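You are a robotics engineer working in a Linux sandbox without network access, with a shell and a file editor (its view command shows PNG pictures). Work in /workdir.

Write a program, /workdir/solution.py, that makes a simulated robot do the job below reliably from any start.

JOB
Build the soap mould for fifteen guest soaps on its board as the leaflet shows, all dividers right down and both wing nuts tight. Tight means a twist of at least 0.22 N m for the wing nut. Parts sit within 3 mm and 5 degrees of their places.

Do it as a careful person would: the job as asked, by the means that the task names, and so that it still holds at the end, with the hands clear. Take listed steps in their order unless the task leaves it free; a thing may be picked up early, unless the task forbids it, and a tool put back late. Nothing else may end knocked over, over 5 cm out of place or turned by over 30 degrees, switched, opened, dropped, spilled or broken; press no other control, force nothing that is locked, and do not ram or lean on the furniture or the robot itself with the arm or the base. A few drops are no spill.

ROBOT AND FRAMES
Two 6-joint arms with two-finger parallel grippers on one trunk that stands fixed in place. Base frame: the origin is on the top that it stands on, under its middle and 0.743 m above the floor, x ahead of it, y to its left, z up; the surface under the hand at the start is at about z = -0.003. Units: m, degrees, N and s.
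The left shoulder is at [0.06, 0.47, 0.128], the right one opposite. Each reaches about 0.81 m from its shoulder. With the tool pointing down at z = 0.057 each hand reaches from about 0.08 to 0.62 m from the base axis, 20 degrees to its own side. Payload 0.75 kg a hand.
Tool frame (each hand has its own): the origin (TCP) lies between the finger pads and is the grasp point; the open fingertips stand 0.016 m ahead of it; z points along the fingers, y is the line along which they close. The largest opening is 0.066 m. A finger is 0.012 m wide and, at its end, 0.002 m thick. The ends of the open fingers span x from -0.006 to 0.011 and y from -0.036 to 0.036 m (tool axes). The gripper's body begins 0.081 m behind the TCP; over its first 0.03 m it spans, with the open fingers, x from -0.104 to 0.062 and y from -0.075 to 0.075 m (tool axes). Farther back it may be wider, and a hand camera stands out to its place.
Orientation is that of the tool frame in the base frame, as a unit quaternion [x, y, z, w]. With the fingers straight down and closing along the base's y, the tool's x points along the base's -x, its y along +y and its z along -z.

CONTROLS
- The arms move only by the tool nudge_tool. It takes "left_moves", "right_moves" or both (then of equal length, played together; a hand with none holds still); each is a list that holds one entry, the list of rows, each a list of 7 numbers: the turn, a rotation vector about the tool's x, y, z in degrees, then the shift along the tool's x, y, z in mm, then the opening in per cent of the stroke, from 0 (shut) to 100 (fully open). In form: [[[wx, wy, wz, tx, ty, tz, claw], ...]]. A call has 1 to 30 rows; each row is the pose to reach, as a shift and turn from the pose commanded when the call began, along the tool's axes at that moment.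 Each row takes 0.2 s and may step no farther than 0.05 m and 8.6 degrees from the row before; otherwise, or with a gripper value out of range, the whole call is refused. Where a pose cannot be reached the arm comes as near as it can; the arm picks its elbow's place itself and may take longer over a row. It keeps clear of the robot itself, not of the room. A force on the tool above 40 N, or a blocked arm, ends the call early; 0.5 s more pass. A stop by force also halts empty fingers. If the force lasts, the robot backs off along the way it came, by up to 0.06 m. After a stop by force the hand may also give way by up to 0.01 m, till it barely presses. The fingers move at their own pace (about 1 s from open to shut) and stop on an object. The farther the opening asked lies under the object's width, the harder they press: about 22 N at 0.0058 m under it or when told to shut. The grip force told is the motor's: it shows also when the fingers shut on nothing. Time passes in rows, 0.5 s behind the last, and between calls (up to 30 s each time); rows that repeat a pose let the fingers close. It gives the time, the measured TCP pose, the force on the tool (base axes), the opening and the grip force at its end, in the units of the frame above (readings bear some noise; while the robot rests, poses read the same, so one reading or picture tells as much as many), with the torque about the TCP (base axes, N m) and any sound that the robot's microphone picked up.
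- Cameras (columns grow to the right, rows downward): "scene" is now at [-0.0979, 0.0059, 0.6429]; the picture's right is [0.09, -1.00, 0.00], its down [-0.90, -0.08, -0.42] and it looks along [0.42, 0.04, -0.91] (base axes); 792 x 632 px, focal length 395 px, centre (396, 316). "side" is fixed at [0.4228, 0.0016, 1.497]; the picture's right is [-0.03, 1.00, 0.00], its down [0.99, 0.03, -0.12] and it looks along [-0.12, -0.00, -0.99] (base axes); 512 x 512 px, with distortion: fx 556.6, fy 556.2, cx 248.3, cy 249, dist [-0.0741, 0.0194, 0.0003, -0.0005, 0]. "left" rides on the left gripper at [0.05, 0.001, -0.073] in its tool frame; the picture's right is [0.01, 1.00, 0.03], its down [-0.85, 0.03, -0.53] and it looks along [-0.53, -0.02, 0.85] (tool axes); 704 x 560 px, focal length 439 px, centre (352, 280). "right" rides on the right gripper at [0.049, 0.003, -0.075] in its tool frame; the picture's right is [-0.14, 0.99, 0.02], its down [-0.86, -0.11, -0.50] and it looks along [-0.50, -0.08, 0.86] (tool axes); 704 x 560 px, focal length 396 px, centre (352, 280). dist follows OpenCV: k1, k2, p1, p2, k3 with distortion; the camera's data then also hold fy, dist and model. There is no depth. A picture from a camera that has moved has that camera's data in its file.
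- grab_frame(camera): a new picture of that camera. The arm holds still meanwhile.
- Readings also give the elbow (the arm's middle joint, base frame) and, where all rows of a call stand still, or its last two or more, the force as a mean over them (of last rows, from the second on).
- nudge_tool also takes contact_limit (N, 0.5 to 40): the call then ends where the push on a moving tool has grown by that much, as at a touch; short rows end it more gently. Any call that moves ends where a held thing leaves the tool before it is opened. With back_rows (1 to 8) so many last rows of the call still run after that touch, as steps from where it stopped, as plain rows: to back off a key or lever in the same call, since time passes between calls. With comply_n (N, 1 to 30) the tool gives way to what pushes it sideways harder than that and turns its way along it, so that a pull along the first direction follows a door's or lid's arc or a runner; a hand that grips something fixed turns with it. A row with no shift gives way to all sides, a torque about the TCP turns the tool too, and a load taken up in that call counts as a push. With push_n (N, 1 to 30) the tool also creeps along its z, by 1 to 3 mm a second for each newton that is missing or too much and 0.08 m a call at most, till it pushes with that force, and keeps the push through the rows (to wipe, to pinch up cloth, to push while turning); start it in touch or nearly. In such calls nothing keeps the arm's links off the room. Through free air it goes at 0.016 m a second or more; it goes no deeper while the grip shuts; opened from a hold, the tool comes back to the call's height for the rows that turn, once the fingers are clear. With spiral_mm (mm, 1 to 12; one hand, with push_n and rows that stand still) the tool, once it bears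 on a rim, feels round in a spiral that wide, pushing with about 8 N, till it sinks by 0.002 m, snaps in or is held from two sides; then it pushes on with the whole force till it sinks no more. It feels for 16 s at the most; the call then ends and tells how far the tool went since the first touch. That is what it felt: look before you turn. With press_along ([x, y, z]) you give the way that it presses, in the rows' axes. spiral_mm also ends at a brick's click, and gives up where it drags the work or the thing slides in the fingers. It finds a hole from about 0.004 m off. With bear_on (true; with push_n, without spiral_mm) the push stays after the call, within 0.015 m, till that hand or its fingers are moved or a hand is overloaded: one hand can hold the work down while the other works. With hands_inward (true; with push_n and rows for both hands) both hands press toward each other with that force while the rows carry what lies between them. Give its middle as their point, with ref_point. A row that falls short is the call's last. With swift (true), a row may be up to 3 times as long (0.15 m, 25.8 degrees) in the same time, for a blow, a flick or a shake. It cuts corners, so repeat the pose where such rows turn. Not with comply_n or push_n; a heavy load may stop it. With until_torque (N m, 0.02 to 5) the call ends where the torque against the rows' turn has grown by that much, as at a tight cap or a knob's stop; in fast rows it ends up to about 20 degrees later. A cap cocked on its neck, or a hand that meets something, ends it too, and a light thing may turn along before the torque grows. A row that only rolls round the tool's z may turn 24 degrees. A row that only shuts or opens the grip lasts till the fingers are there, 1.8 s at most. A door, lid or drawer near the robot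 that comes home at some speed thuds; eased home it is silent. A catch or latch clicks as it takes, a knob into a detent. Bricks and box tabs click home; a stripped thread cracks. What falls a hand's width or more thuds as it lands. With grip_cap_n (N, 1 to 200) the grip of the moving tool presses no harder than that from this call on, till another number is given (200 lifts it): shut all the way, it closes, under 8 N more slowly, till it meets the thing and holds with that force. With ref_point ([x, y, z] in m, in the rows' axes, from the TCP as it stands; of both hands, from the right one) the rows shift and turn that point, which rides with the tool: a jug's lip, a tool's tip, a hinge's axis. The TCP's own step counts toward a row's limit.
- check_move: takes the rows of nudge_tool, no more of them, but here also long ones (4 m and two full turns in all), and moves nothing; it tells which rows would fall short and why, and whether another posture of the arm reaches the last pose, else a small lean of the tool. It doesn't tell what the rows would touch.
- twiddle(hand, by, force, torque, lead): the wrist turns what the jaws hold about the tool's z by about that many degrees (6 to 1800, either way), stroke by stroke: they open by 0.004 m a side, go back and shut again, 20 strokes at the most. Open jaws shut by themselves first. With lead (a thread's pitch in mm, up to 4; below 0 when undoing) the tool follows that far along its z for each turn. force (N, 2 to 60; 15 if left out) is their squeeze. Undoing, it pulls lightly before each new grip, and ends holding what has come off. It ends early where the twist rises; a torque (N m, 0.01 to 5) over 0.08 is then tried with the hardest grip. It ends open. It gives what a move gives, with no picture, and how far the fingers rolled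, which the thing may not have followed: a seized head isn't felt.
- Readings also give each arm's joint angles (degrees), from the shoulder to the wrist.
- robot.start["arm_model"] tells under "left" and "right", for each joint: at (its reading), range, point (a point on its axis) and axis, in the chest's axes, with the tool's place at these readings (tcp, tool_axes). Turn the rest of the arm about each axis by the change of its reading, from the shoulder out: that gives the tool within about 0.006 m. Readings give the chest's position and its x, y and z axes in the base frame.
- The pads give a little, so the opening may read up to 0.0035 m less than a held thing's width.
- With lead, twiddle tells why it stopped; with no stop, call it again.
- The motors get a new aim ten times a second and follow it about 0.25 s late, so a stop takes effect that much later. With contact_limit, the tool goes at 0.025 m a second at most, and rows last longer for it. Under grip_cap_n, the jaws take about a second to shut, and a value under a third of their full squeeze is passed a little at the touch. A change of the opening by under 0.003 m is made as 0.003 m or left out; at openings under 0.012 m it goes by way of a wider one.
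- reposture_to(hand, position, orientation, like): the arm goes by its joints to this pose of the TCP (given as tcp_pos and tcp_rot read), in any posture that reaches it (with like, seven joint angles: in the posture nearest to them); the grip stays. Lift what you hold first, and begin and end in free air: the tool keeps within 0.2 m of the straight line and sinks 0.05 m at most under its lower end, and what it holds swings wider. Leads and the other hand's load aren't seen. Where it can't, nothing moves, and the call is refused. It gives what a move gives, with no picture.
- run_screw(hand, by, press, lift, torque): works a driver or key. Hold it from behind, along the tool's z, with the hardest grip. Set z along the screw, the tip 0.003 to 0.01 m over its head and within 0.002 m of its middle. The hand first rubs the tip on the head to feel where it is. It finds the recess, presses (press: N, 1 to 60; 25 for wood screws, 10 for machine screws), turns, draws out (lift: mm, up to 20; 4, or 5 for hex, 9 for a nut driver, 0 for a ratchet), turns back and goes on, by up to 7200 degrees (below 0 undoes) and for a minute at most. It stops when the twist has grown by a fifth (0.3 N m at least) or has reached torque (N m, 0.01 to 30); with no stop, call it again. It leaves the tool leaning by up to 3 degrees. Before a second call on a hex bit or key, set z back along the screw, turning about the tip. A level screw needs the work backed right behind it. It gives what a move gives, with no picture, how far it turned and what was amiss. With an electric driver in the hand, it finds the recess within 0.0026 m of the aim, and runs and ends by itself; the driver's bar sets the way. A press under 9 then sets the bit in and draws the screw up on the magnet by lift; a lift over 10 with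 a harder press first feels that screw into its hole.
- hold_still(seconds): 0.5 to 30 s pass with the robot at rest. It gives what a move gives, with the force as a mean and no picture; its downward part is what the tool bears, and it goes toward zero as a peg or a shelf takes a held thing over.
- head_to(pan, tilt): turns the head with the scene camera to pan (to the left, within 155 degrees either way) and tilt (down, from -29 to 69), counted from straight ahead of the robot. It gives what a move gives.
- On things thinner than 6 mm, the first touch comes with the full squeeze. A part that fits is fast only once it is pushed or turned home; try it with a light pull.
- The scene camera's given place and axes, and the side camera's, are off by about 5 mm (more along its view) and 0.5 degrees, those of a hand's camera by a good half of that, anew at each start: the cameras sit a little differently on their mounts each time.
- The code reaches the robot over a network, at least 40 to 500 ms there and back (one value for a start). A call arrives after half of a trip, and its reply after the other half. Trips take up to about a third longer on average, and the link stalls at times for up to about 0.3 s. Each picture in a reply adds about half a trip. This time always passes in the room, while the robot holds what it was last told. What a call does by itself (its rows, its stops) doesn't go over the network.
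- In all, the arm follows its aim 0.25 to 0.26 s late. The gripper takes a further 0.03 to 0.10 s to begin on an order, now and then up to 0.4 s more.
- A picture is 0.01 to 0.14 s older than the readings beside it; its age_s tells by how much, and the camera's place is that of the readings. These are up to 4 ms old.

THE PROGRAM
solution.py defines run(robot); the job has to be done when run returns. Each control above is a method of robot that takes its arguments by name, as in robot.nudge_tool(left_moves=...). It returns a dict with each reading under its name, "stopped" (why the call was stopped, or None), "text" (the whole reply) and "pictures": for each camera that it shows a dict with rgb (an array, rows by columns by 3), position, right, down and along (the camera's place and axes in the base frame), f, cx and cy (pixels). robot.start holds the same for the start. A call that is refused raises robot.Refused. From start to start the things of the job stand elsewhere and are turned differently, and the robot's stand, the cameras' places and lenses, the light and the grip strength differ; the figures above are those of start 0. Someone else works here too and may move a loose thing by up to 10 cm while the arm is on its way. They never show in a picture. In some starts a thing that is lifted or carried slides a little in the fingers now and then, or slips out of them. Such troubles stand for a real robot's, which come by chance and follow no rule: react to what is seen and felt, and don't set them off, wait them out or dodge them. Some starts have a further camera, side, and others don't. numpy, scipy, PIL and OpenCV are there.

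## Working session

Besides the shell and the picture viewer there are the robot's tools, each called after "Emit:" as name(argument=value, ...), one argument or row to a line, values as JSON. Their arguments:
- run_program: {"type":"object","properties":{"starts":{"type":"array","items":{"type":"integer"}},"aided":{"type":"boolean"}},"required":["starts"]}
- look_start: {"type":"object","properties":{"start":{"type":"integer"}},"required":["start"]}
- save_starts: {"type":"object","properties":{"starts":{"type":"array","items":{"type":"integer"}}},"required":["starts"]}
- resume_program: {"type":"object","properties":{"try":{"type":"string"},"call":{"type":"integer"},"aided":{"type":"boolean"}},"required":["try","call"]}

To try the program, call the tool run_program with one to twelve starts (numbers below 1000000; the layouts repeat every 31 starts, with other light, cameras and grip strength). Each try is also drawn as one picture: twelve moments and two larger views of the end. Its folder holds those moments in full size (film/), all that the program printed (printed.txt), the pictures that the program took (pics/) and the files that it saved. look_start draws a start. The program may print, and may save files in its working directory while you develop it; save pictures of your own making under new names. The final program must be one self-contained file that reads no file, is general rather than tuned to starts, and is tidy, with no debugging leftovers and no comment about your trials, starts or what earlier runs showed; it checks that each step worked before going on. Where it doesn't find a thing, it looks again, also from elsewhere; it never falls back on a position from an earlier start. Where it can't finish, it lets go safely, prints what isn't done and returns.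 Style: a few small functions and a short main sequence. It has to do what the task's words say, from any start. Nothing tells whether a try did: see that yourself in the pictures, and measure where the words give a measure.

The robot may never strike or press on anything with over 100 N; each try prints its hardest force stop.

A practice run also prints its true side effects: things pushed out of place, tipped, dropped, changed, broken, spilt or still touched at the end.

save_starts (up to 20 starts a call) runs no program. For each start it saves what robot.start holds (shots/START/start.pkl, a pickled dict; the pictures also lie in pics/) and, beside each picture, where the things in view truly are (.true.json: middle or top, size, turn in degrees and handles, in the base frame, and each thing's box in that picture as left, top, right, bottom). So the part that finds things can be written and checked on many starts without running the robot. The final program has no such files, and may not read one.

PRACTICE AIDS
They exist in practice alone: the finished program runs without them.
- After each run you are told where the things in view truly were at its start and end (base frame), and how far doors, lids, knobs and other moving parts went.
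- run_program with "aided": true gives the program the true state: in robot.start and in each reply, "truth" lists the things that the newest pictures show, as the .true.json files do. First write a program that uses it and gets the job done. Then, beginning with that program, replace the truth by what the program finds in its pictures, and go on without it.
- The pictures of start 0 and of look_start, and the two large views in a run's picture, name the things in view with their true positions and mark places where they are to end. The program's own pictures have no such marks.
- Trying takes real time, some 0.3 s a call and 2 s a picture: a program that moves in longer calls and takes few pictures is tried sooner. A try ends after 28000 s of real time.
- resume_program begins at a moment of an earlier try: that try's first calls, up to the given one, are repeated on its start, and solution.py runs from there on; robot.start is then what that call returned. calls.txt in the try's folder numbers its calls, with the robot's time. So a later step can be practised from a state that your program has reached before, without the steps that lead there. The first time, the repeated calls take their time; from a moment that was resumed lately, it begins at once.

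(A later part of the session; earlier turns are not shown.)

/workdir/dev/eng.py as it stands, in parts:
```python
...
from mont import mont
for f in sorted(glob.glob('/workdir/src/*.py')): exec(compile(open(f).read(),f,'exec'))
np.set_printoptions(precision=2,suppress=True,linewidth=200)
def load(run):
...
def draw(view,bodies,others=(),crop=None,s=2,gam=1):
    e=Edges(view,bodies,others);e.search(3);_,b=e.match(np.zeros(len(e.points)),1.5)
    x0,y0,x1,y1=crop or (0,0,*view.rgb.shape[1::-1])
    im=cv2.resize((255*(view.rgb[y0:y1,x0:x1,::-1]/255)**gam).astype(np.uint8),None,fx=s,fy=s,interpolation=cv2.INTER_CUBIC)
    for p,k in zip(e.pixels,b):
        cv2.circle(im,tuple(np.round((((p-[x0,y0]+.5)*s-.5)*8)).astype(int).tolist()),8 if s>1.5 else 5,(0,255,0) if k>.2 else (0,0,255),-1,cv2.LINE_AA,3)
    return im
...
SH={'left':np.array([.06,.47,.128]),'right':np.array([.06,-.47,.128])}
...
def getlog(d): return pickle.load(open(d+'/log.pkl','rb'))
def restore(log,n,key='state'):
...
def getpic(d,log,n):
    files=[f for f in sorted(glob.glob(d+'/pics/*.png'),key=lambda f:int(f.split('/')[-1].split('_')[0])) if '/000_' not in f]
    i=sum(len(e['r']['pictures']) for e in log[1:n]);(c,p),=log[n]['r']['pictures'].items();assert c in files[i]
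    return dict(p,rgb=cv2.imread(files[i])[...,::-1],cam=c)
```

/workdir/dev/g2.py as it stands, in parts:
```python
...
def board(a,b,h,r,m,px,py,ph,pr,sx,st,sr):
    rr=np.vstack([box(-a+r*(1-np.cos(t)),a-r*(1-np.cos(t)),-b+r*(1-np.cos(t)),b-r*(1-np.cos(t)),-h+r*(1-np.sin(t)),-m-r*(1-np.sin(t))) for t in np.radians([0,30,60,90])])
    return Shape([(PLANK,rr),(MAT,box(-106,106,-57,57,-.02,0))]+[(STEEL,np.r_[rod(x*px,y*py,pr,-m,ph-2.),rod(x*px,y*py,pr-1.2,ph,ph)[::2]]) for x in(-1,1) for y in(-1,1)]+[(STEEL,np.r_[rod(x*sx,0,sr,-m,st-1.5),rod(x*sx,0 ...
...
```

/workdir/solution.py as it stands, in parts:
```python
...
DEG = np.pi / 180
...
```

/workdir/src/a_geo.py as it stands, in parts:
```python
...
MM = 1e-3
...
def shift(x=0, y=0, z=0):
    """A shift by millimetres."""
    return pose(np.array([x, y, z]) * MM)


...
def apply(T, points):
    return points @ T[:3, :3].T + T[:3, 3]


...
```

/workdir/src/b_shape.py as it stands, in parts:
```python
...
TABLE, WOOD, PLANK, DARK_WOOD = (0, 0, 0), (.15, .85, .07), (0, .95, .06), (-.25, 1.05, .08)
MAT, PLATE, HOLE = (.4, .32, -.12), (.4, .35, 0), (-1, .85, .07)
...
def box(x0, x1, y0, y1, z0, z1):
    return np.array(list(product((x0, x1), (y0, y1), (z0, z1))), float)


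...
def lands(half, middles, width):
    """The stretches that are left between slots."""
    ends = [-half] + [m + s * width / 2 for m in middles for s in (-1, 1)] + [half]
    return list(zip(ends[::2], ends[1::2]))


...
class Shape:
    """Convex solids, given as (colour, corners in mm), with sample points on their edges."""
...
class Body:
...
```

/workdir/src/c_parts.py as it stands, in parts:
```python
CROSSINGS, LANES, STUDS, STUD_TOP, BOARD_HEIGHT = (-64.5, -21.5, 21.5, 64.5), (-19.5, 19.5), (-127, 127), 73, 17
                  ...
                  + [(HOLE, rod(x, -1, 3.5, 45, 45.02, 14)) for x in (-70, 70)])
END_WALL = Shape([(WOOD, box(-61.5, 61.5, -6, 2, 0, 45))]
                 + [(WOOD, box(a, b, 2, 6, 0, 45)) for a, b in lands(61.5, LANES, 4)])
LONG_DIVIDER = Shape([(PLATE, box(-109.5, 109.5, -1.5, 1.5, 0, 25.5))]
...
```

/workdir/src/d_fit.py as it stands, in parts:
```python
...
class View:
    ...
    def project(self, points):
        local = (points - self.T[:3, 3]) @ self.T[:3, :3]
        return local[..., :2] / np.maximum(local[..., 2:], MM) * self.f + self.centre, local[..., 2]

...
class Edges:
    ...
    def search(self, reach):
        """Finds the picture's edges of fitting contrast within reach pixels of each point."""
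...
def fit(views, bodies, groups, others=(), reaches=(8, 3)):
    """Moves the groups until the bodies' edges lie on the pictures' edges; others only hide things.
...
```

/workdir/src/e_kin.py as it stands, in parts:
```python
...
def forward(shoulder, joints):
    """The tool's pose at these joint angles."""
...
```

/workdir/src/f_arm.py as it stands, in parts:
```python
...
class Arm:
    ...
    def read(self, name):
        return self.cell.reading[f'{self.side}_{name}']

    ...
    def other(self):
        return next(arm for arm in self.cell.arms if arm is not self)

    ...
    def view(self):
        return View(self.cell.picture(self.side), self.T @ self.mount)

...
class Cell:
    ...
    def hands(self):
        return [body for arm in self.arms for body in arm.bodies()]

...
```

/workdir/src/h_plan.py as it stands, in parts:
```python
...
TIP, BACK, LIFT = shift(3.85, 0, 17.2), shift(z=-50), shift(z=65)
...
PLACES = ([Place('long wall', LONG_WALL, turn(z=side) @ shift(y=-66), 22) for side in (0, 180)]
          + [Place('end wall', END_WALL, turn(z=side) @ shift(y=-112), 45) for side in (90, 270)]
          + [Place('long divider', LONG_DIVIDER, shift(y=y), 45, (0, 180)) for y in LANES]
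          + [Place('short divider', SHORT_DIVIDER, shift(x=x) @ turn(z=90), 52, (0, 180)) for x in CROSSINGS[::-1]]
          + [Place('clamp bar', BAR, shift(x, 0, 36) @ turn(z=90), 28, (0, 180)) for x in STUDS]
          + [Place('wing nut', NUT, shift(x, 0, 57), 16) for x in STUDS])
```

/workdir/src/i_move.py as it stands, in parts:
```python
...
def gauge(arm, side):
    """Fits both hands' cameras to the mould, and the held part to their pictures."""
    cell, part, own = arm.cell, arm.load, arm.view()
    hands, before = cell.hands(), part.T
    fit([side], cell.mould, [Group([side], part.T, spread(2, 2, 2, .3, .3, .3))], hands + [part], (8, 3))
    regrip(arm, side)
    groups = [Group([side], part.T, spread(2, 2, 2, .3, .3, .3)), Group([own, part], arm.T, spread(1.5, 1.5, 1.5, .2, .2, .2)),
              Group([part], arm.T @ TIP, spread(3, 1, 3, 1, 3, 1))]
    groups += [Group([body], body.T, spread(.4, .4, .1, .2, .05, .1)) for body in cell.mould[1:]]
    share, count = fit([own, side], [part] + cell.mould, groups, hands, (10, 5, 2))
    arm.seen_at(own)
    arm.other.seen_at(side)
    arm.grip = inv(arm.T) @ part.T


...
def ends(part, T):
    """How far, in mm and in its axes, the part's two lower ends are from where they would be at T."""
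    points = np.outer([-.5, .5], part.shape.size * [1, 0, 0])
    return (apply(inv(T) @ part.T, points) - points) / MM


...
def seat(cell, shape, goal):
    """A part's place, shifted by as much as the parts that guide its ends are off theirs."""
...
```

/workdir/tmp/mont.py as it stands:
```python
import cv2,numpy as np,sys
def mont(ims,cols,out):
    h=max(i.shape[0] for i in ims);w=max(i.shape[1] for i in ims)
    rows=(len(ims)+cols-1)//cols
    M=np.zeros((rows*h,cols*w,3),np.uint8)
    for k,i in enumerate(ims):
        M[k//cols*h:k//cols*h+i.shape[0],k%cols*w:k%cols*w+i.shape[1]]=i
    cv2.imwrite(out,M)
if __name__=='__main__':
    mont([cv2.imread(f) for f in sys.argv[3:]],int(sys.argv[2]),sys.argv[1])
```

View /workdir/tmp/m.png

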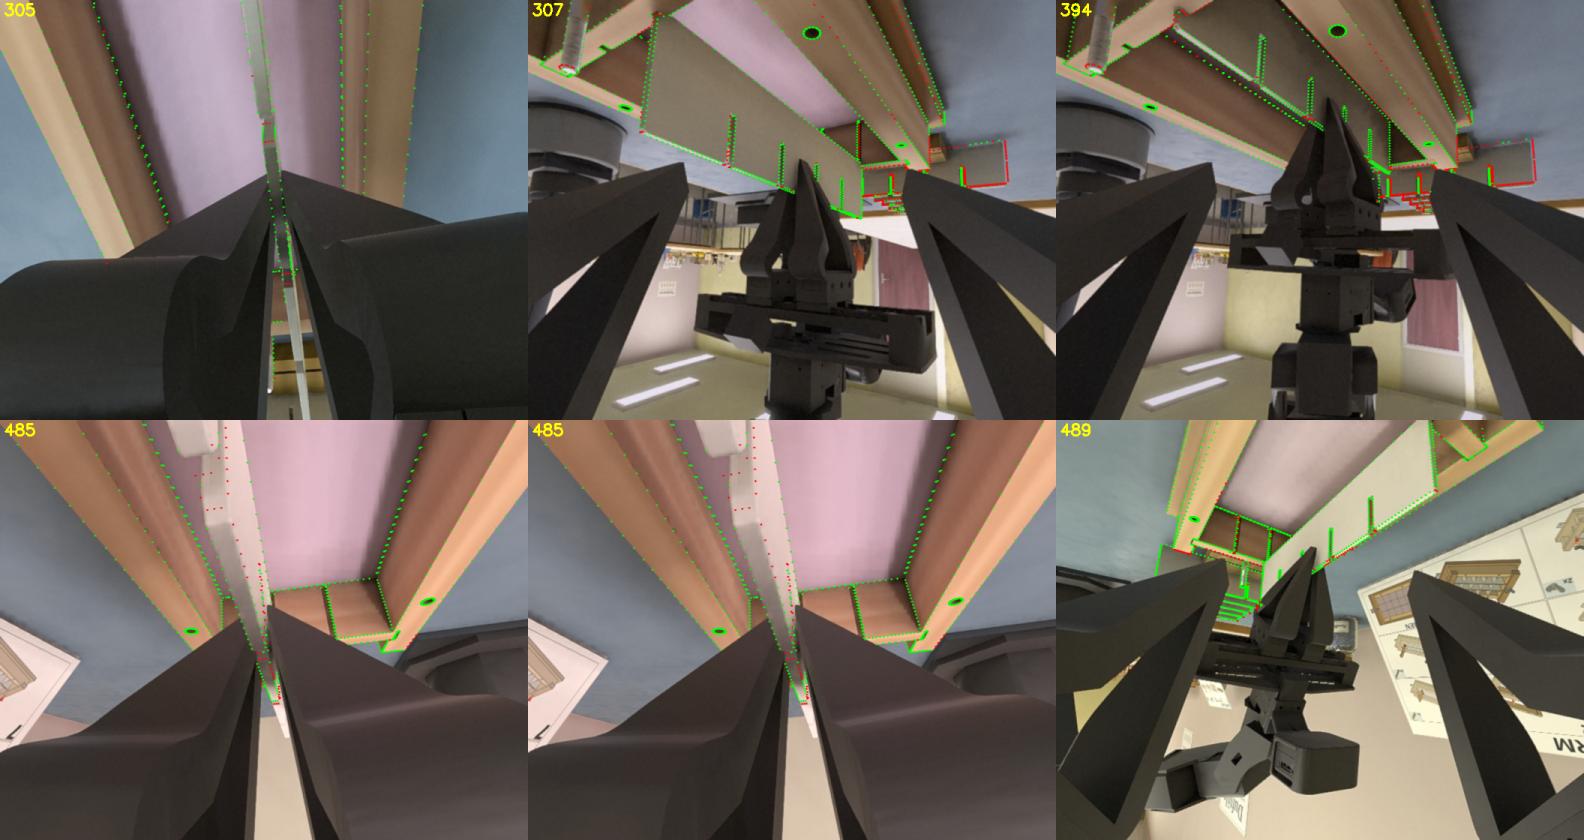

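```bash
cd /workdir/dev && cat > t.py <<'E'
from eng import *
for i in range(31):
    seen={}
    for f in glob.glob(f'/workdir/shots/{i}/pics/*.true.json'):
        for t in json.load(open(f))['things']: seen[(t['name'],tuple(np.round(t['centre'],3)))]=t
    L=[]
    for t in seen.values():
        if t['name']=='wing nut':
            c=np.array(t['centre']);d=c[:2]-[.06,.47*np.sign(c[1])]
            L.append('(%.2f %.2f r%.3f az%d yaw%d t%d h%d)'%(c[0],c[1],norm(d),np.arctan2(d[1],d[0])/DEG,t['yaw'],t['tilt'],round(1000*np.diff(t['foot_top_z'])[0])))
    print(i,*L)
print({t['name'] for t in seen.values()})
d=pickle.load(open(glob.glob('/workdir/runs/009*/self.pkl')[0],'rb'));print(type(d),len(d),d[:2] if isinstance(d,list) else list(d.items())[:2])
E
python3 t.py; tail -28 ../runs/009_start0/solution.py
```

```text
0 (0.11 0.34 r0.138 az-68 yaw-139 t90 h13) (0.19 0.32 r0.199 az-50 yaw96 t90 h13)
1 (0.19 0.12 r0.370 az-68 yaw89 t90 h13) (0.05 0.26 r0.210 az-92 yaw64 t90 h13)
2 (0.20 0.50 r0.139 az12 yaw35 t90 h14) (0.18 0.55 r0.147 az34 yaw-29 t90 h14)
3 (0.16 0.35 r0.160 az-50 yaw-104 t0 h20) (0.04 0.27 r0.204 az-95 yaw-173 t90 h14)
4 (0.24 0.23 r0.300 az-52 yaw27 t90 h14) (0.23 0.39 r0.191 az-26 yaw60 t90 h14)
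5 (0.09 0.05 r0.417 az-86 yaw170 t90 h14) (0.24 0.25 r0.287 az-49 yaw-127 t90 h14)
6 (0.30 0.41 r0.248 az-13 yaw-106 t90 h13) (0.21 0.41 r0.164 az-21 yaw-5 t90 h13)
7 (0.31 0.25 r0.338 az-41 yaw117 t90 h14) (0.29 0.39 r0.248 az-19 yaw-117 t90 h14)
8 (0.10 0.35 r0.130 az-72 yaw50 t90 h14) (0.25 0.41 r0.200 az-18 yaw42 t90 h14)
9 (0.26 0.04 r0.472 az-64 yaw-151 t90 h14) (0.26 0.19 r0.348 az-54 yaw108 t90 h14)
10 (0.09 0.27 r0.200 az-81 yaw-72 t90 h14) (0.33 0.23 r0.365 az-41 yaw69 t90 h14)
11 (0.28 0.39 r0.238 az-19 yaw130 t90 h13) (0.34 0.45 r0.277 az-3 yaw141 t90 h13)
12 (0.06 0.24 r0.229 az-90 yaw-13 t90 h14) (0.07 0.34 r0.132 az-86 yaw102 t90 h14)
13 (0.17 0.33 r0.177 az-52 yaw-174 t90 h13) (0.05 0.26 r0.213 az-92 yaw-79 t90 h13)
14 (0.22 0.28 r0.247 az-50 yaw103 t90 h13) (0.18 0.36 r0.161 az-43 yaw-32 t90 h13)
15 (0.33 0.40 r0.276 az-15 yaw129 t90 h14) (0.25 0.53 r0.198 az17 yaw-177 t90 h14)
16 (0.08 0.22 r0.252 az-86 yaw60 t90 h14) (0.22 0.50 r0.164 az9 yaw-28 t90 h14)
17 (0.15 0.20 r0.291 az-71 yaw145 t90 h14) (0.23 0.38 r0.195 az-27 yaw20 t90 h14)
18 (0.23 0.23 r0.291 az-55 yaw100 t90 h14) (0.35 0.30 r0.334 az-30 yaw-73 t90 h14)
19 (0.18 0.40 r0.143 az-30 yaw-167 t90 h14) (0.33 0.41 r0.271 az-12 yaw25 t90 h14)
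20 (0.32 0.42 r0.266 az-11 yaw125 t90 h13) (0.24 0.49 r0.183 az5 yaw93 t90 h13)
21 (0.06 0.34 r0.133 az-88 yaw5 t90 h13) (0.20 0.37 r0.167 az-35 yaw47 t90 h13)
22 (0.27 0.32 r0.261 az-35 yaw-75 t90 h13) (0.22 0.34 r0.201 az-38 yaw28 t90 h13)
23 (0.22 0.17 r0.340 az-61 yaw-129 t90 h13) (0.28 0.34 r0.260 az-30 yaw115 t90 h13)
24 (0.08 0.08 r0.388 az-87 yaw168 t90 h13) (0.21 0.28 r0.245 az-52 yaw126 t90 h13)
25 (0.23 0.34 r0.221 az-37 yaw-75 t90 h14) (0.44 0.35 r0.398 az-16 yaw22 t90 h14)
26 (0.22 0.38 r0.186 az-27 yaw-115 t90 h14) (0.26 0.56 r0.216 az24 yaw150 t90 h14)
27 (0.09 0.10 r0.374 az-85 yaw167 t90 h14) (0.08 0.26 r0.215 az-84 yaw-34 t90 h14)
28 (0.28 0.28 r0.285 az-41 yaw-96 t0 h20) (0.20 0.28 r0.231 az-53 yaw154 t90 h13)
29 (0.31 0.36 r0.272 az-23 yaw-25 t90 h13) (0.18 0.35 r0.172 az-43 yaw-149 t90 h13)
30 (0.14 0.31 r0.181 az-64 yaw152 t90 h14) (0.38 0.32 r0.352 az-24 yaw-7 t90 h14)
{'clamp bar', 'long divider', 'long wall', 'leaflet', 'end wall', 'wing nut', 'short divider', 'cornflower jar'}
<class 'list'> 150 [(array([-1.89, -0.09,  2.43,  0.16,  1.61, -2.83]), "left hand would fall short: row 4 (row 4: the arm would meet the robot's body; short by 0.027 m and 5.0 degrees; no clear posture reaches the last pose from here)"), (array([-0.4 , -0.48,  2.7 ,  0.25,  1.2 , -0.05]), "left hand would fall short: row 4 (row 4: the arm would meet the robot's body; short by 0.044 m and 3.0 degrees; no clear posture reaches the last pose from here)")]
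    while len(out) < 150:
        r, a = rng.uniform(.07, .22), rng.uniform(-120, 60) * DEG
        T = pose(arm.shoulder * [1, 1, 0] + [r * np.cos(a), r * np.sin(a), rng.uniform(.015, .14)]) @ turn(z=a / DEG) @ turn(x=rng.uniform(-30, 30)) @ turn(y=180 + rng.uniform(-10, 50)) @ turn(z=rng.uniform(-170, 170))
        q = arm.solve(T)
        if not np.isfinite(strain(q)): continue
        steps = inv(forward(arm.told_shoulder, arm.sent)) @ forward(arm.told_shoulder, np.array([np.r_[q[0] / 2, HOME[1:5], q[5] / 2], np.r_[q[0], HOME[1:5], q[5]], (q + np.r_[q[0], HOME[1:5], q[5]]) / 2, q]))
        moves = np.c_[rotvec(steps) / DEG, steps[:, :3, 3] / MM, np.full(4, 50)]
        try: t = robot.check_move(left_moves=[moves.tolist()])['text']
        except robot.Refused as e: t = 'REFUSED ' + str(e)
        out.append((q, t))
    pickle.dump(out, open('self.pkl', 'wb'))
    for arm in cell.arms:
        for k in range(4):
            T = pose([.3 + rng.uniform(-.05, .05), rng.uniform(0, .15) * np.sign(arm.shoulder[1]), .13]) @ turn(y=180) @ turn(z=rng.uniform(-30, 30))
            arm.travel(arm.solve(T @ shift(z=-20)))
            for j in range(3):
                G = T @ shift(*rng.normal(0, 1, 3)) @ turn(z=rng.normal(0, .5))
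                E = []
                for i in range(6):
                    if k % 2 == 0 or (i == 0 and j == 0): arm.drive([arm.solve(G)])
                    else:
                        q = arm.joints
                        J = np.array([gap(arm.T, t) for t in forward(arm.shoulder, q + 1e-4 * np.eye(6)[3:])]).T / 1e-4
                        q[3:] += np.linalg.solve(J[[0, 1, 5]], gap(arm.T, G)[[0, 1, 5]])
                        arm.drive([q])
                    g = sh(gap(G, arm.T)); E.append('%.2f/%.1f' % (norm(g[:2]), abs(g[5])))
                note(arm.side, 'all' if k % 2 == 0 else 'wrist', *E, g)
        arm.park()
```

```bash
cd /workdir/dev && cat > t.py <<'E'
from eng import *
D=[]
for f in glob.glob('/workdir/runs/009*/self.pkl'): D+=pickle.load(open(f,'rb'))
R=[]
for q,t in D:
    T=forward(SH['left'],q);d=T[:3,3]-SH['left'];r=norm(d[:2]);u=d[:2]/r
    R.append((round(r*1e3),round(T[2,3]*1e3),round(np.arctan2(u[1],u[0])/DEG),round(np.arcsin(T[:2,2]@u)/DEG),round(np.arcsin(np.cross(u,T[:2,2]))/DEG),round(np.arctan2(np.cross(u,T[:2,0]),u@T[:2,0])/DEG),'ok' if 'every row' in t else 'B'+t.split('short by ')[1][2:5] if 'body' in t else 'other'))
R=sorted(set(R));print(len(R))
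print(' | '.join(' '.join(map(str,x)) for x in R if x[1]<65))
E
python3 t.py 2>&1 | grep -v -i -e warn -e "R.append"
```

```text
450
70 26 -69 -32 -6 -62 B088 | 72 54 12 -34 -6 -82 B047 | 73 20 -54 -23 3 -92 B103 | 76 46 -50 -20 -5 -28 B067 | 77 41 -21 -40 -9 110 B064 | 77 60 -61 -13 29 -14 other | 78 28 29 -13 1 41 B094 | 78 49 -80 -23 -27 -56 B061 | 80 44 -60 -44 -8 -130 B073 | 81 38 -92 -4 -10 -29 B078 | 82 22 -27 -9 -8 -64 B096 | 83 49 54 -47 14 -78 B063 | 83 55 -12 -45 11 53 B045 | 84 18 -22 -39 -19 -61 B09  | 84 29 -16 8 30 -147 B099 | 84 39 -22 -24 24 -155 B07  | 84 63 -11 -32 0 -178 B051 | 85 49 36 -37 14 -59 B069 | 86 34 60 -15 -26 143 B081 | 87 26 -93 -5 22 -66 B098 | 87 31 -75 -41 -10 -80 B074 | 88 16 -4 -19 7 82 B091 | 88 45 -32 -45 -19 144 B056 | 89 41 57 -44 6 153 B069 | 90 19 -82 -13 6 -176 B043 | 90 44 -51 -24 -24 100 B068 | 91 33 -37 -17 -20 166 B074 | 94 31 -33 -14 -4 -147 B073 | 94 33 -36 -23 13 -121 B077 | 94 44 30 -41 21 -68 B065 | 95 60 46 -45 18 -68 B05  | 96 21 58 -7 11 27 B061 | 97 34 28 -28 4 -82 B078 | 97 37 37 -47 2 -19 other | 101 54 -115 -8 -11 -121 B063 | 101 64 28 -9 -15 -28 B058 | 102 37 53 -41 13 77 B066 | 102 57 -75 -41 -9 -59 B042 | 103 35 -96 -11 -23 48 other | 103 38 -96 -46 4 -49 B053 | 104 20 -85 -36 9 -85 B063 | 104 48 16 -9 -18 -120 B071 | 105 37 -7 -27 -6 -34 B049 | 105 58 -33 -9 3 129 B05  | 106 23 -96 -39 21 115 B066 | 106 52 43 -45 -1 -101 B042 | 107 28 -59 -28 0 26 other | 108 19 -105 -24 5 178 B024 | 108 32 -72 -28 2 146 B041 | 108 60 -119 -2 9 -93 B057 | 108 64 -37 -43 -2 120 B024 | 109 39 -117 -11 1 93 other | 109 41 -114 -34 1 79 other | 110 41 54 -21 10 90 B068 | 110 55 29 -50 -5 -90 B029 | 112 23 -91 4 16 -25 other | 112 34 10 -20 9 136 B045 | 112 45 -8 3 15 136 B064 | 112 54 15 -4 0 172 B018 | 113 17 -111 -46 -19 -40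 B032 | 113 53 1 -8 18 154 B044 | 114 50 -49 -19 4 100 B054 | 115 23 -81 -8 4 -166 B021 | 116 35 -22 -19 4 106 B064 | 119 19 -91 -24 22 119 B053 | 120 40 50 -5 28 -105 B07  | 120 51 -89 -36 7 172 B018 | 120 62 -76 6 10 -72 B046 | 121 27 -32 1 21 43 B067 | 124 42 -65 -33 16 -97 B031 | 124 54 5 -47 -9 -100 B034 | 124 57 10 -34 3 146 B018 | 124 59 51 -1 -3 170 B02  | 126 57 -120 8 -7 56 other | 127 30 -94 3 16 -92 B064 | 128 33 -98 -31 10 33 other | 130 28 54 -1 -20 -111 B043 | 130 56 -21 -28 -15 40 B012 | 131 49 -1 -39 -22 -42 B006 | 133 40 8 7 -28 -98 B065 | 135 25 -92 -20 24 -153 ok | 136 41 -106 -6 -6 -27 B017 | 138 22 -84 -19 -27 -101 B016 | 138 55 -90 -11 -21 82 other | 139 27 19 -6 -1 -173 ok | 139 42 56 -45 12 -150 ok | 144 26 4 3 -20 178 ok | 145 53 -111 7 -18 47 other | 146 63 -114 -9 2 -148 ok | 147 15 -88 -40 -2 -47 ok | 147 27 -116 -22 1 -158 ok | 148 42 2 -43 -20 -81 ok | 149 23 48 -23 6 125 B011 | 149 57 -17 -27 26 -78 B006 | 149 58 53 -46 8 112 B004 | 150 44 -20 -32 11 -148 ok | 150 49 1 -12 11 -129 B009 | 150 62 19 -7 -6 -157 ok | 151 34 41 3 5 -174 ok | 152 20 -22 -19 -5 -81 B009 | 152 57 -99 5 -23 -120 B018 | 152 59 33 8 -2 -77 B028 | 152 60 54 -7 -24 95 B01  | 152 62 -77 -3 26 -155 ok | 153 49 -100 -16 -4 117 B011 | 154 16 -76 -32 1 -102 ok | 154 37 -19 -24 5 -113 ok | 155 18 -102 -6 -2 109 B031 | 155 48 28 -48 13 -177 ok | 156 20 -28 -21 7 -37 ok | 157 17 -22 -16 5 -91 B009 | 157 39 -108 -48 -8 -123 ok | 157 52 -96 6 -21 -96 B022 | 159 50 24 -21 16 -61 ok | 160 59 -16 -34 24 -140 ok | 162 26 -1 -49 -17 114 ok | 162 32 51 -9 -3 -53 B01  | 162 45 43 1 -9 -50 B013 | 162 52 -68 -20 -9 137 ok | 163 48 11 -30 -11 102 ok | 163 50 -118 -35 -24 -88 ok | 164 32 -97 -6 -1 -83 ok | 166 18 -51 -13 -7 166 ok | 167 22 26 -7 8 -73 B016 | 168 36 -107 -50 -6 -156 ok | 169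 16 -7 -48 -17 -110 ok | 169 20 -4 -20 21 -105 ok | 169 49 -70 -8 -29 83 other | 170 44 -40 -10 6 44 ok | 170 53 22 -43 -5 18 ok | 170 61 50 -50 -8 104 ok | 171 25 33 6 23 -169 ok | 171 49 4 -39 -22 43 ok | 171 56 -31 -45 -20 -177 ok | 173 63 -86 6 -7 39 other | 174 52 33 -26 -4 118 ok | 175 30 -97 -26 -8 146 ok | 175 37 -106 -20 -22 -168 ok | 175 38 39 -15 -4 -14 other | 176 52 9 -35 1 -179 ok | 177 18 -74 -30 4 55 other | 177 21 40 0 14 -60 B011 | 177 23 -8 -16 23 -56 ok | 178 28 44 -49 -11 148 ok | 178 64 -119 -20 -4 -80 ok | 179 34 -1 -50 -13 -59 ok | 179 39 -36 -25 -2 -78 ok | 179 48 -27 -38 21 -115 ok | 180 33 -77 -13 14 103 ok | 180 46 2 -4 -25 -91 ok | 181 18 -60 8 -16 66 other | 183 29 52 -33 -3 81 ok | 183 57 -10 -37 3 -105 ok | 183 64 -40 9 -20 164 ok | 184 42 -75 -33 -20 43 other | 185 54 -77 -39 -14 -137 ok | 186 30 -108 -49 -18 -82 ok | 186 30 30 -25 6 -173 ok | 186 39 -76 -40 8 37 other | 186 53 11 -2 -25 143 ok | 186 57 51 -35 -10 -94 ok | 187 51 24 -4 -15 -174 ok | 187 54 -57 -49 11 145 ok | 189 38 -35 -22 22 -56 ok | 191 52 26 1 -5 -51 ok | 192 18 -56 -25 4 31 other | 193 33 -96 3 -26 -172 ok | 193 56 28 -9 -8 78 ok | 194 51 56 -42 -8 -44 other | 195 18 2 6 18 54 ok | 196 39 57 -45 16 -133 ok | 196 43 -34 -47 -12 -120 ok | 199 48 48 -23 6 33 ok | 199 64 10 -41 3 143 ok | 200 38 -78 -40 6 106 ok | 201 39 47 -37 6 57 ok | 201 50 -58 -37 24 67 ok | 203 46 -22 -15 -11 -35 ok | 204 20 -119 -8 -24 -40 ok | 204 35 15 -19 15 109 ok | 206 39 -64 -42 -1 124 ok | 207 35 -15 -3 29 49 ok | 207 46 -107 -37 0 112 ok | 207 47 14 -38 -19 -50 ok | 207 57 9 -28 -19 135 ok | 208 62 -115 -28 5 42 other | 209 24 37 2 -3 -87 ok | 210 46 -12 4 -7 -79 ok | 215 26 5 -11 -25 72 ok | 216 18 20 -35 14 -138 ok | 218 29 -106 9 5 175 ok | 219 58 -84 -42 -8 43 other | 219 61 -110 -49 -3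 -135 ok
```

```bash
cd /workdir && python3 - <<'E'
import re
def sub(f,a,b,n=1):
    s=open(f).read();assert s.count(a)>=1,(f,a);open(f,'w').write(s.replace(a,b) if n==0 else s.replace(a,b,n))
sub('src/c_parts.py',"""END_WALL = Shape([(WOOD, box(-61.5, 61.5, -6, 2, 0, 45))]
                 + [(WOOD, box(a, b, 2, 6, 0, 45)) for a, b in lands(61.5, LANES, 4)])""",
"""END_WALL = Shape([(WOOD, box(-61.5, 61.5, -6, 6, 0, 45))] + [(HOLE, box(x - 2, x + 2, 2, 6.02, -.02, 45.02)) for x in LANES])""")
sub('src/i_move.py',"""    hands, before = cell.hands(), part.T
    fit([side], cell.mould,""","""    hands = cell.hands()
    for body, place in zip(cell.mould[1:], PLACES):
        body.T = cell.board.T @ place.poses[0]
    fit([side], cell.mould,""")
E
cat > dev/sub.py <<'E'
def sub(f,a,b,n=1):
    f='/workdir/src/'+f+'.py' if '/' not in f else f
    s=open(f).read();assert s.count(a)>=1,(f,a);open(f,'w').write(s.replace(a,b) if n==0 else s.replace(a,b,n))
def fun(f,name,new):
    """replace top-level def/class"""
    import re
    f='/workdir/src/'+f+'.py';s=open(f).read()
    m=re.search(r'^(def|class) %s\b.*?(?=^\S|\Z)'%name,s,re.S|re.M);assert m,name
    open(f,'w').write(s[:m.start()]+(new.strip('\n')+'\n\n\n' if new else '')+s[m.end():])
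def meth(f,name,new):
    import re
    f='/workdir/src/'+f+'.py';s=open(f).read()
    m=re.search(r'^    def %s\b.*?\n\n(?=    \S|\n|\S|\Z)'%name,s,re.S|re.M);assert m,name
    open(f,'w').write(s[:m.start()]+(new.strip('\n')+'\n\n' if new else '')+s[m.end():])
E
cat > dev/k1.py <<'E'
"""re-gauge logged ENTER / down moments"""
from eng import *
import re
from multiprocessing import Pool
def note(*a): pass
def job(a):
    d,line=a;n=int(line.split(':')[0]);log=LOGS[d]
    c=restore(log,n-1);arm=next(x for x in c.arms if x.load)
    P={p['cam']:p for p in (getpic(d,log,n-1),getpic(d,log,n))};c.picture=lambda s:P[s]
    place=PLACES[len(c.mould)-1]
    gauge(arm,arm.other.view());gauge(arm,arm.other.view())
    goal=min((c.board.T@T for T in place.poses),key=lambda T:norm((T-arm.load.T)[:3,:3]))
    s=seat(c,place.shape,goal);e=ends(arm.load,s if 'down' in line else shift(z=place.slide)@s)
    o=ends(Body(place.shape,s),goal)
    f=lambda v:' '.join('%4.1f'%x for x in np.ravel(v))
    return '%d %s %s x%s y%s z%s | seat %s %s | grip %s'%(n,place.name[:7],'down' if 'down' in line else line.split()[2],f(e[0,0]),f(e[:,1]),f(e[:,2]),f(o[0,0]),f(o[:,1]),f([(inv(arm.grip)@TIP)[1,3]/MM*arm.grip[1,1],arm.grip[0,1]/DEG*arm.grip[1,1],arm.grip[2,1]/DEG*arm.grip[1,1]]))
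J=[];LOGS={}
for a in sys.argv[1:]:
    d=glob.glob('/workdir/runs/%03d_start%s'%(int(a.split('_')[0]),a.split('_')[1]))[0];LOGS[d]=getlog(d)
    J+=[(d,l) for l in open(d+'/notes.txt') if ('ENTER' in l or ' down' in l) and int(a.split('_')[2])<int(l.split(':')[0])<int(a.split('_')[3])]
for l in Pool(2).imap(job,J): print(l)
E
cd dev && time python3 k1.py 15_0_290_720 15_2_380_720
```

```text
308 long di ok x-0.8 y 0.7  0.3 z-3.8 -3.5 | seat -0.0 -0.1 -0.1 | grip  0.2 -0.3  0.3
339 long di ok x-1.4 y 0.6  1.1 z-5.4 -9.8 | seat  0.1  0.2  0.7 | grip  0.2 -0.3  0.3
380 long di ok x-0.9 y 0.5  1.2 z-5.5 -7.3 | seat  0.1  0.1  0.3 | grip  0.2 -0.1  0.5
391 long di ok x-0.2 y 0.9  1.2 z-6.0 -5.8 | seat  0.1 -0.5  0.5 | grip  0.1 -0.3  0.1
395 long di down x 0.7 y-0.4  0.1 z-0.3  0.1 | seat  0.1 -0.3 -0.0 | grip  0.1 -0.5  0.8
446 long di ok x-0.8 y-0.2  0.2 z-2.5 -1.7 | seat  0.1 -0.7  0.2 | grip  0.1 -0.2  0.0
479 long di ok x-1.4 y 0.5  0.5 z-4.2 -3.4 | seat -0.2 -0.2  0.3 | grip -0.1 -0.4  0.5
530 long di NO x-1.7 y-1.4  0.2 z-0.2 -1.9 | seat  0.1 -0.1 -0.1 | grip -0.0 -0.3  0.3
553 long di ok x-1.3 y 0.9  1.2 z-5.8 -7.1 | seat -0.1 -0.2  0.1 | grip -0.1 -0.2  0.7
557 long di down x 0.8 y-0.5  0.5 z 0.9  2.4 | seat  0.1  0.1  0.0 | grip  0.0 -0.2 -0.4
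561 long di down x 0.8 y 0.1  0.4 z 0.2  0.3 | seat  0.0 -0.7 -0.1 | grip -0.1 -0.2 -1.7
600 short d ok x-0.5 y-1.0 -1.3 z-5.3 -6.8 | seat -0.3  0.8  0.6 | grip  0.0 -0.2 -0.0multiprocessing.pool.RemoteTraceback: 
"""
Traceback (most recent call last):
  File "/workdir/dev/k1.py", line 11, in job
    gauge(arm,arm.other.view());gauge(arm,arm.other.view())
    ~~~~~^^^^^^^^^^^^^^^^^^^^^^
  File "/workdir/src/i_move.py", line 72, in gauge
    regrip(arm, side)
    ~~~~~~^^^^^^^^^^^
  File "/workdir/src/i_move.py", line 48, in regrip
    if abs(g).max() > 2.5 or share < .7: note('regrip', [o[0] for o in outcomes], g)
                                         ^^^^
NameError: name 'note' is not defined. Did you mean: 'None'?
"""

The above exception was the direct cause of the following exception:

Traceback (most recent call last):
  File "/workdir/dev/k1.py", line 21, in <module>
    for l in Pool(2).imap(job,J): print(l)
             ~~~~~~~~~~~~^^^^^^^
NameError: name 'note' is not defined

real	0m22.612s
user	0m41.225s
sys	0m2.309s
```

```bash
cd /workdir/dev && echo "def note(*a): pass" >> eng.py && cat > k2.py <<'E'
"""k2 run n : re-gauge and zoom"""
from eng import *
ims=[];R=int(os.environ.get('R',30))
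for a in sys.argv[1:]:
    if '_' in a: d=glob.glob('/workdir/runs/%03d_start%s'%(int(a.split('_')[0]),a.split('_')[1]))[0];log=getlog(d);continue
    n=int(a);c=restore(log,n-1);arm=next(x for x in c.arms if x.load)
    P={p['cam']:p for p in (getpic(d,log,n-1),getpic(d,log,n))};c.picture=lambda s:P[s]
    gauge(arm,arm.other.view());gauge(arm,arm.other.view());v=arm.other.view();part=arm.load
    for s in(-.5,.5):
        Q=apply(part.T,part.shape.size*[s,0,0]);Q[2]=c.board.T[2,3]+.045
        x,y=np.clip(v.project(Q)[0].astype(int),R,[704-R,560-R])
        ims.append(cv2.resize(P[arm.other.side]['rgb'][y-R:y+R,x-R:x+R,::-1],None,fx=180/R,fy=180/R,interpolation=cv2.INTER_CUBIC))
        ims.append(draw(v,c.mould+[part],c.hands(),crop=(x-R,y-R,x+R,y+R),s=180/R,gam=1))
mont(ims,4,'/workdir/tmp/m.png')
E
python3 k2.py 15_0 391 15_2 710
```

```text
(no output)
```

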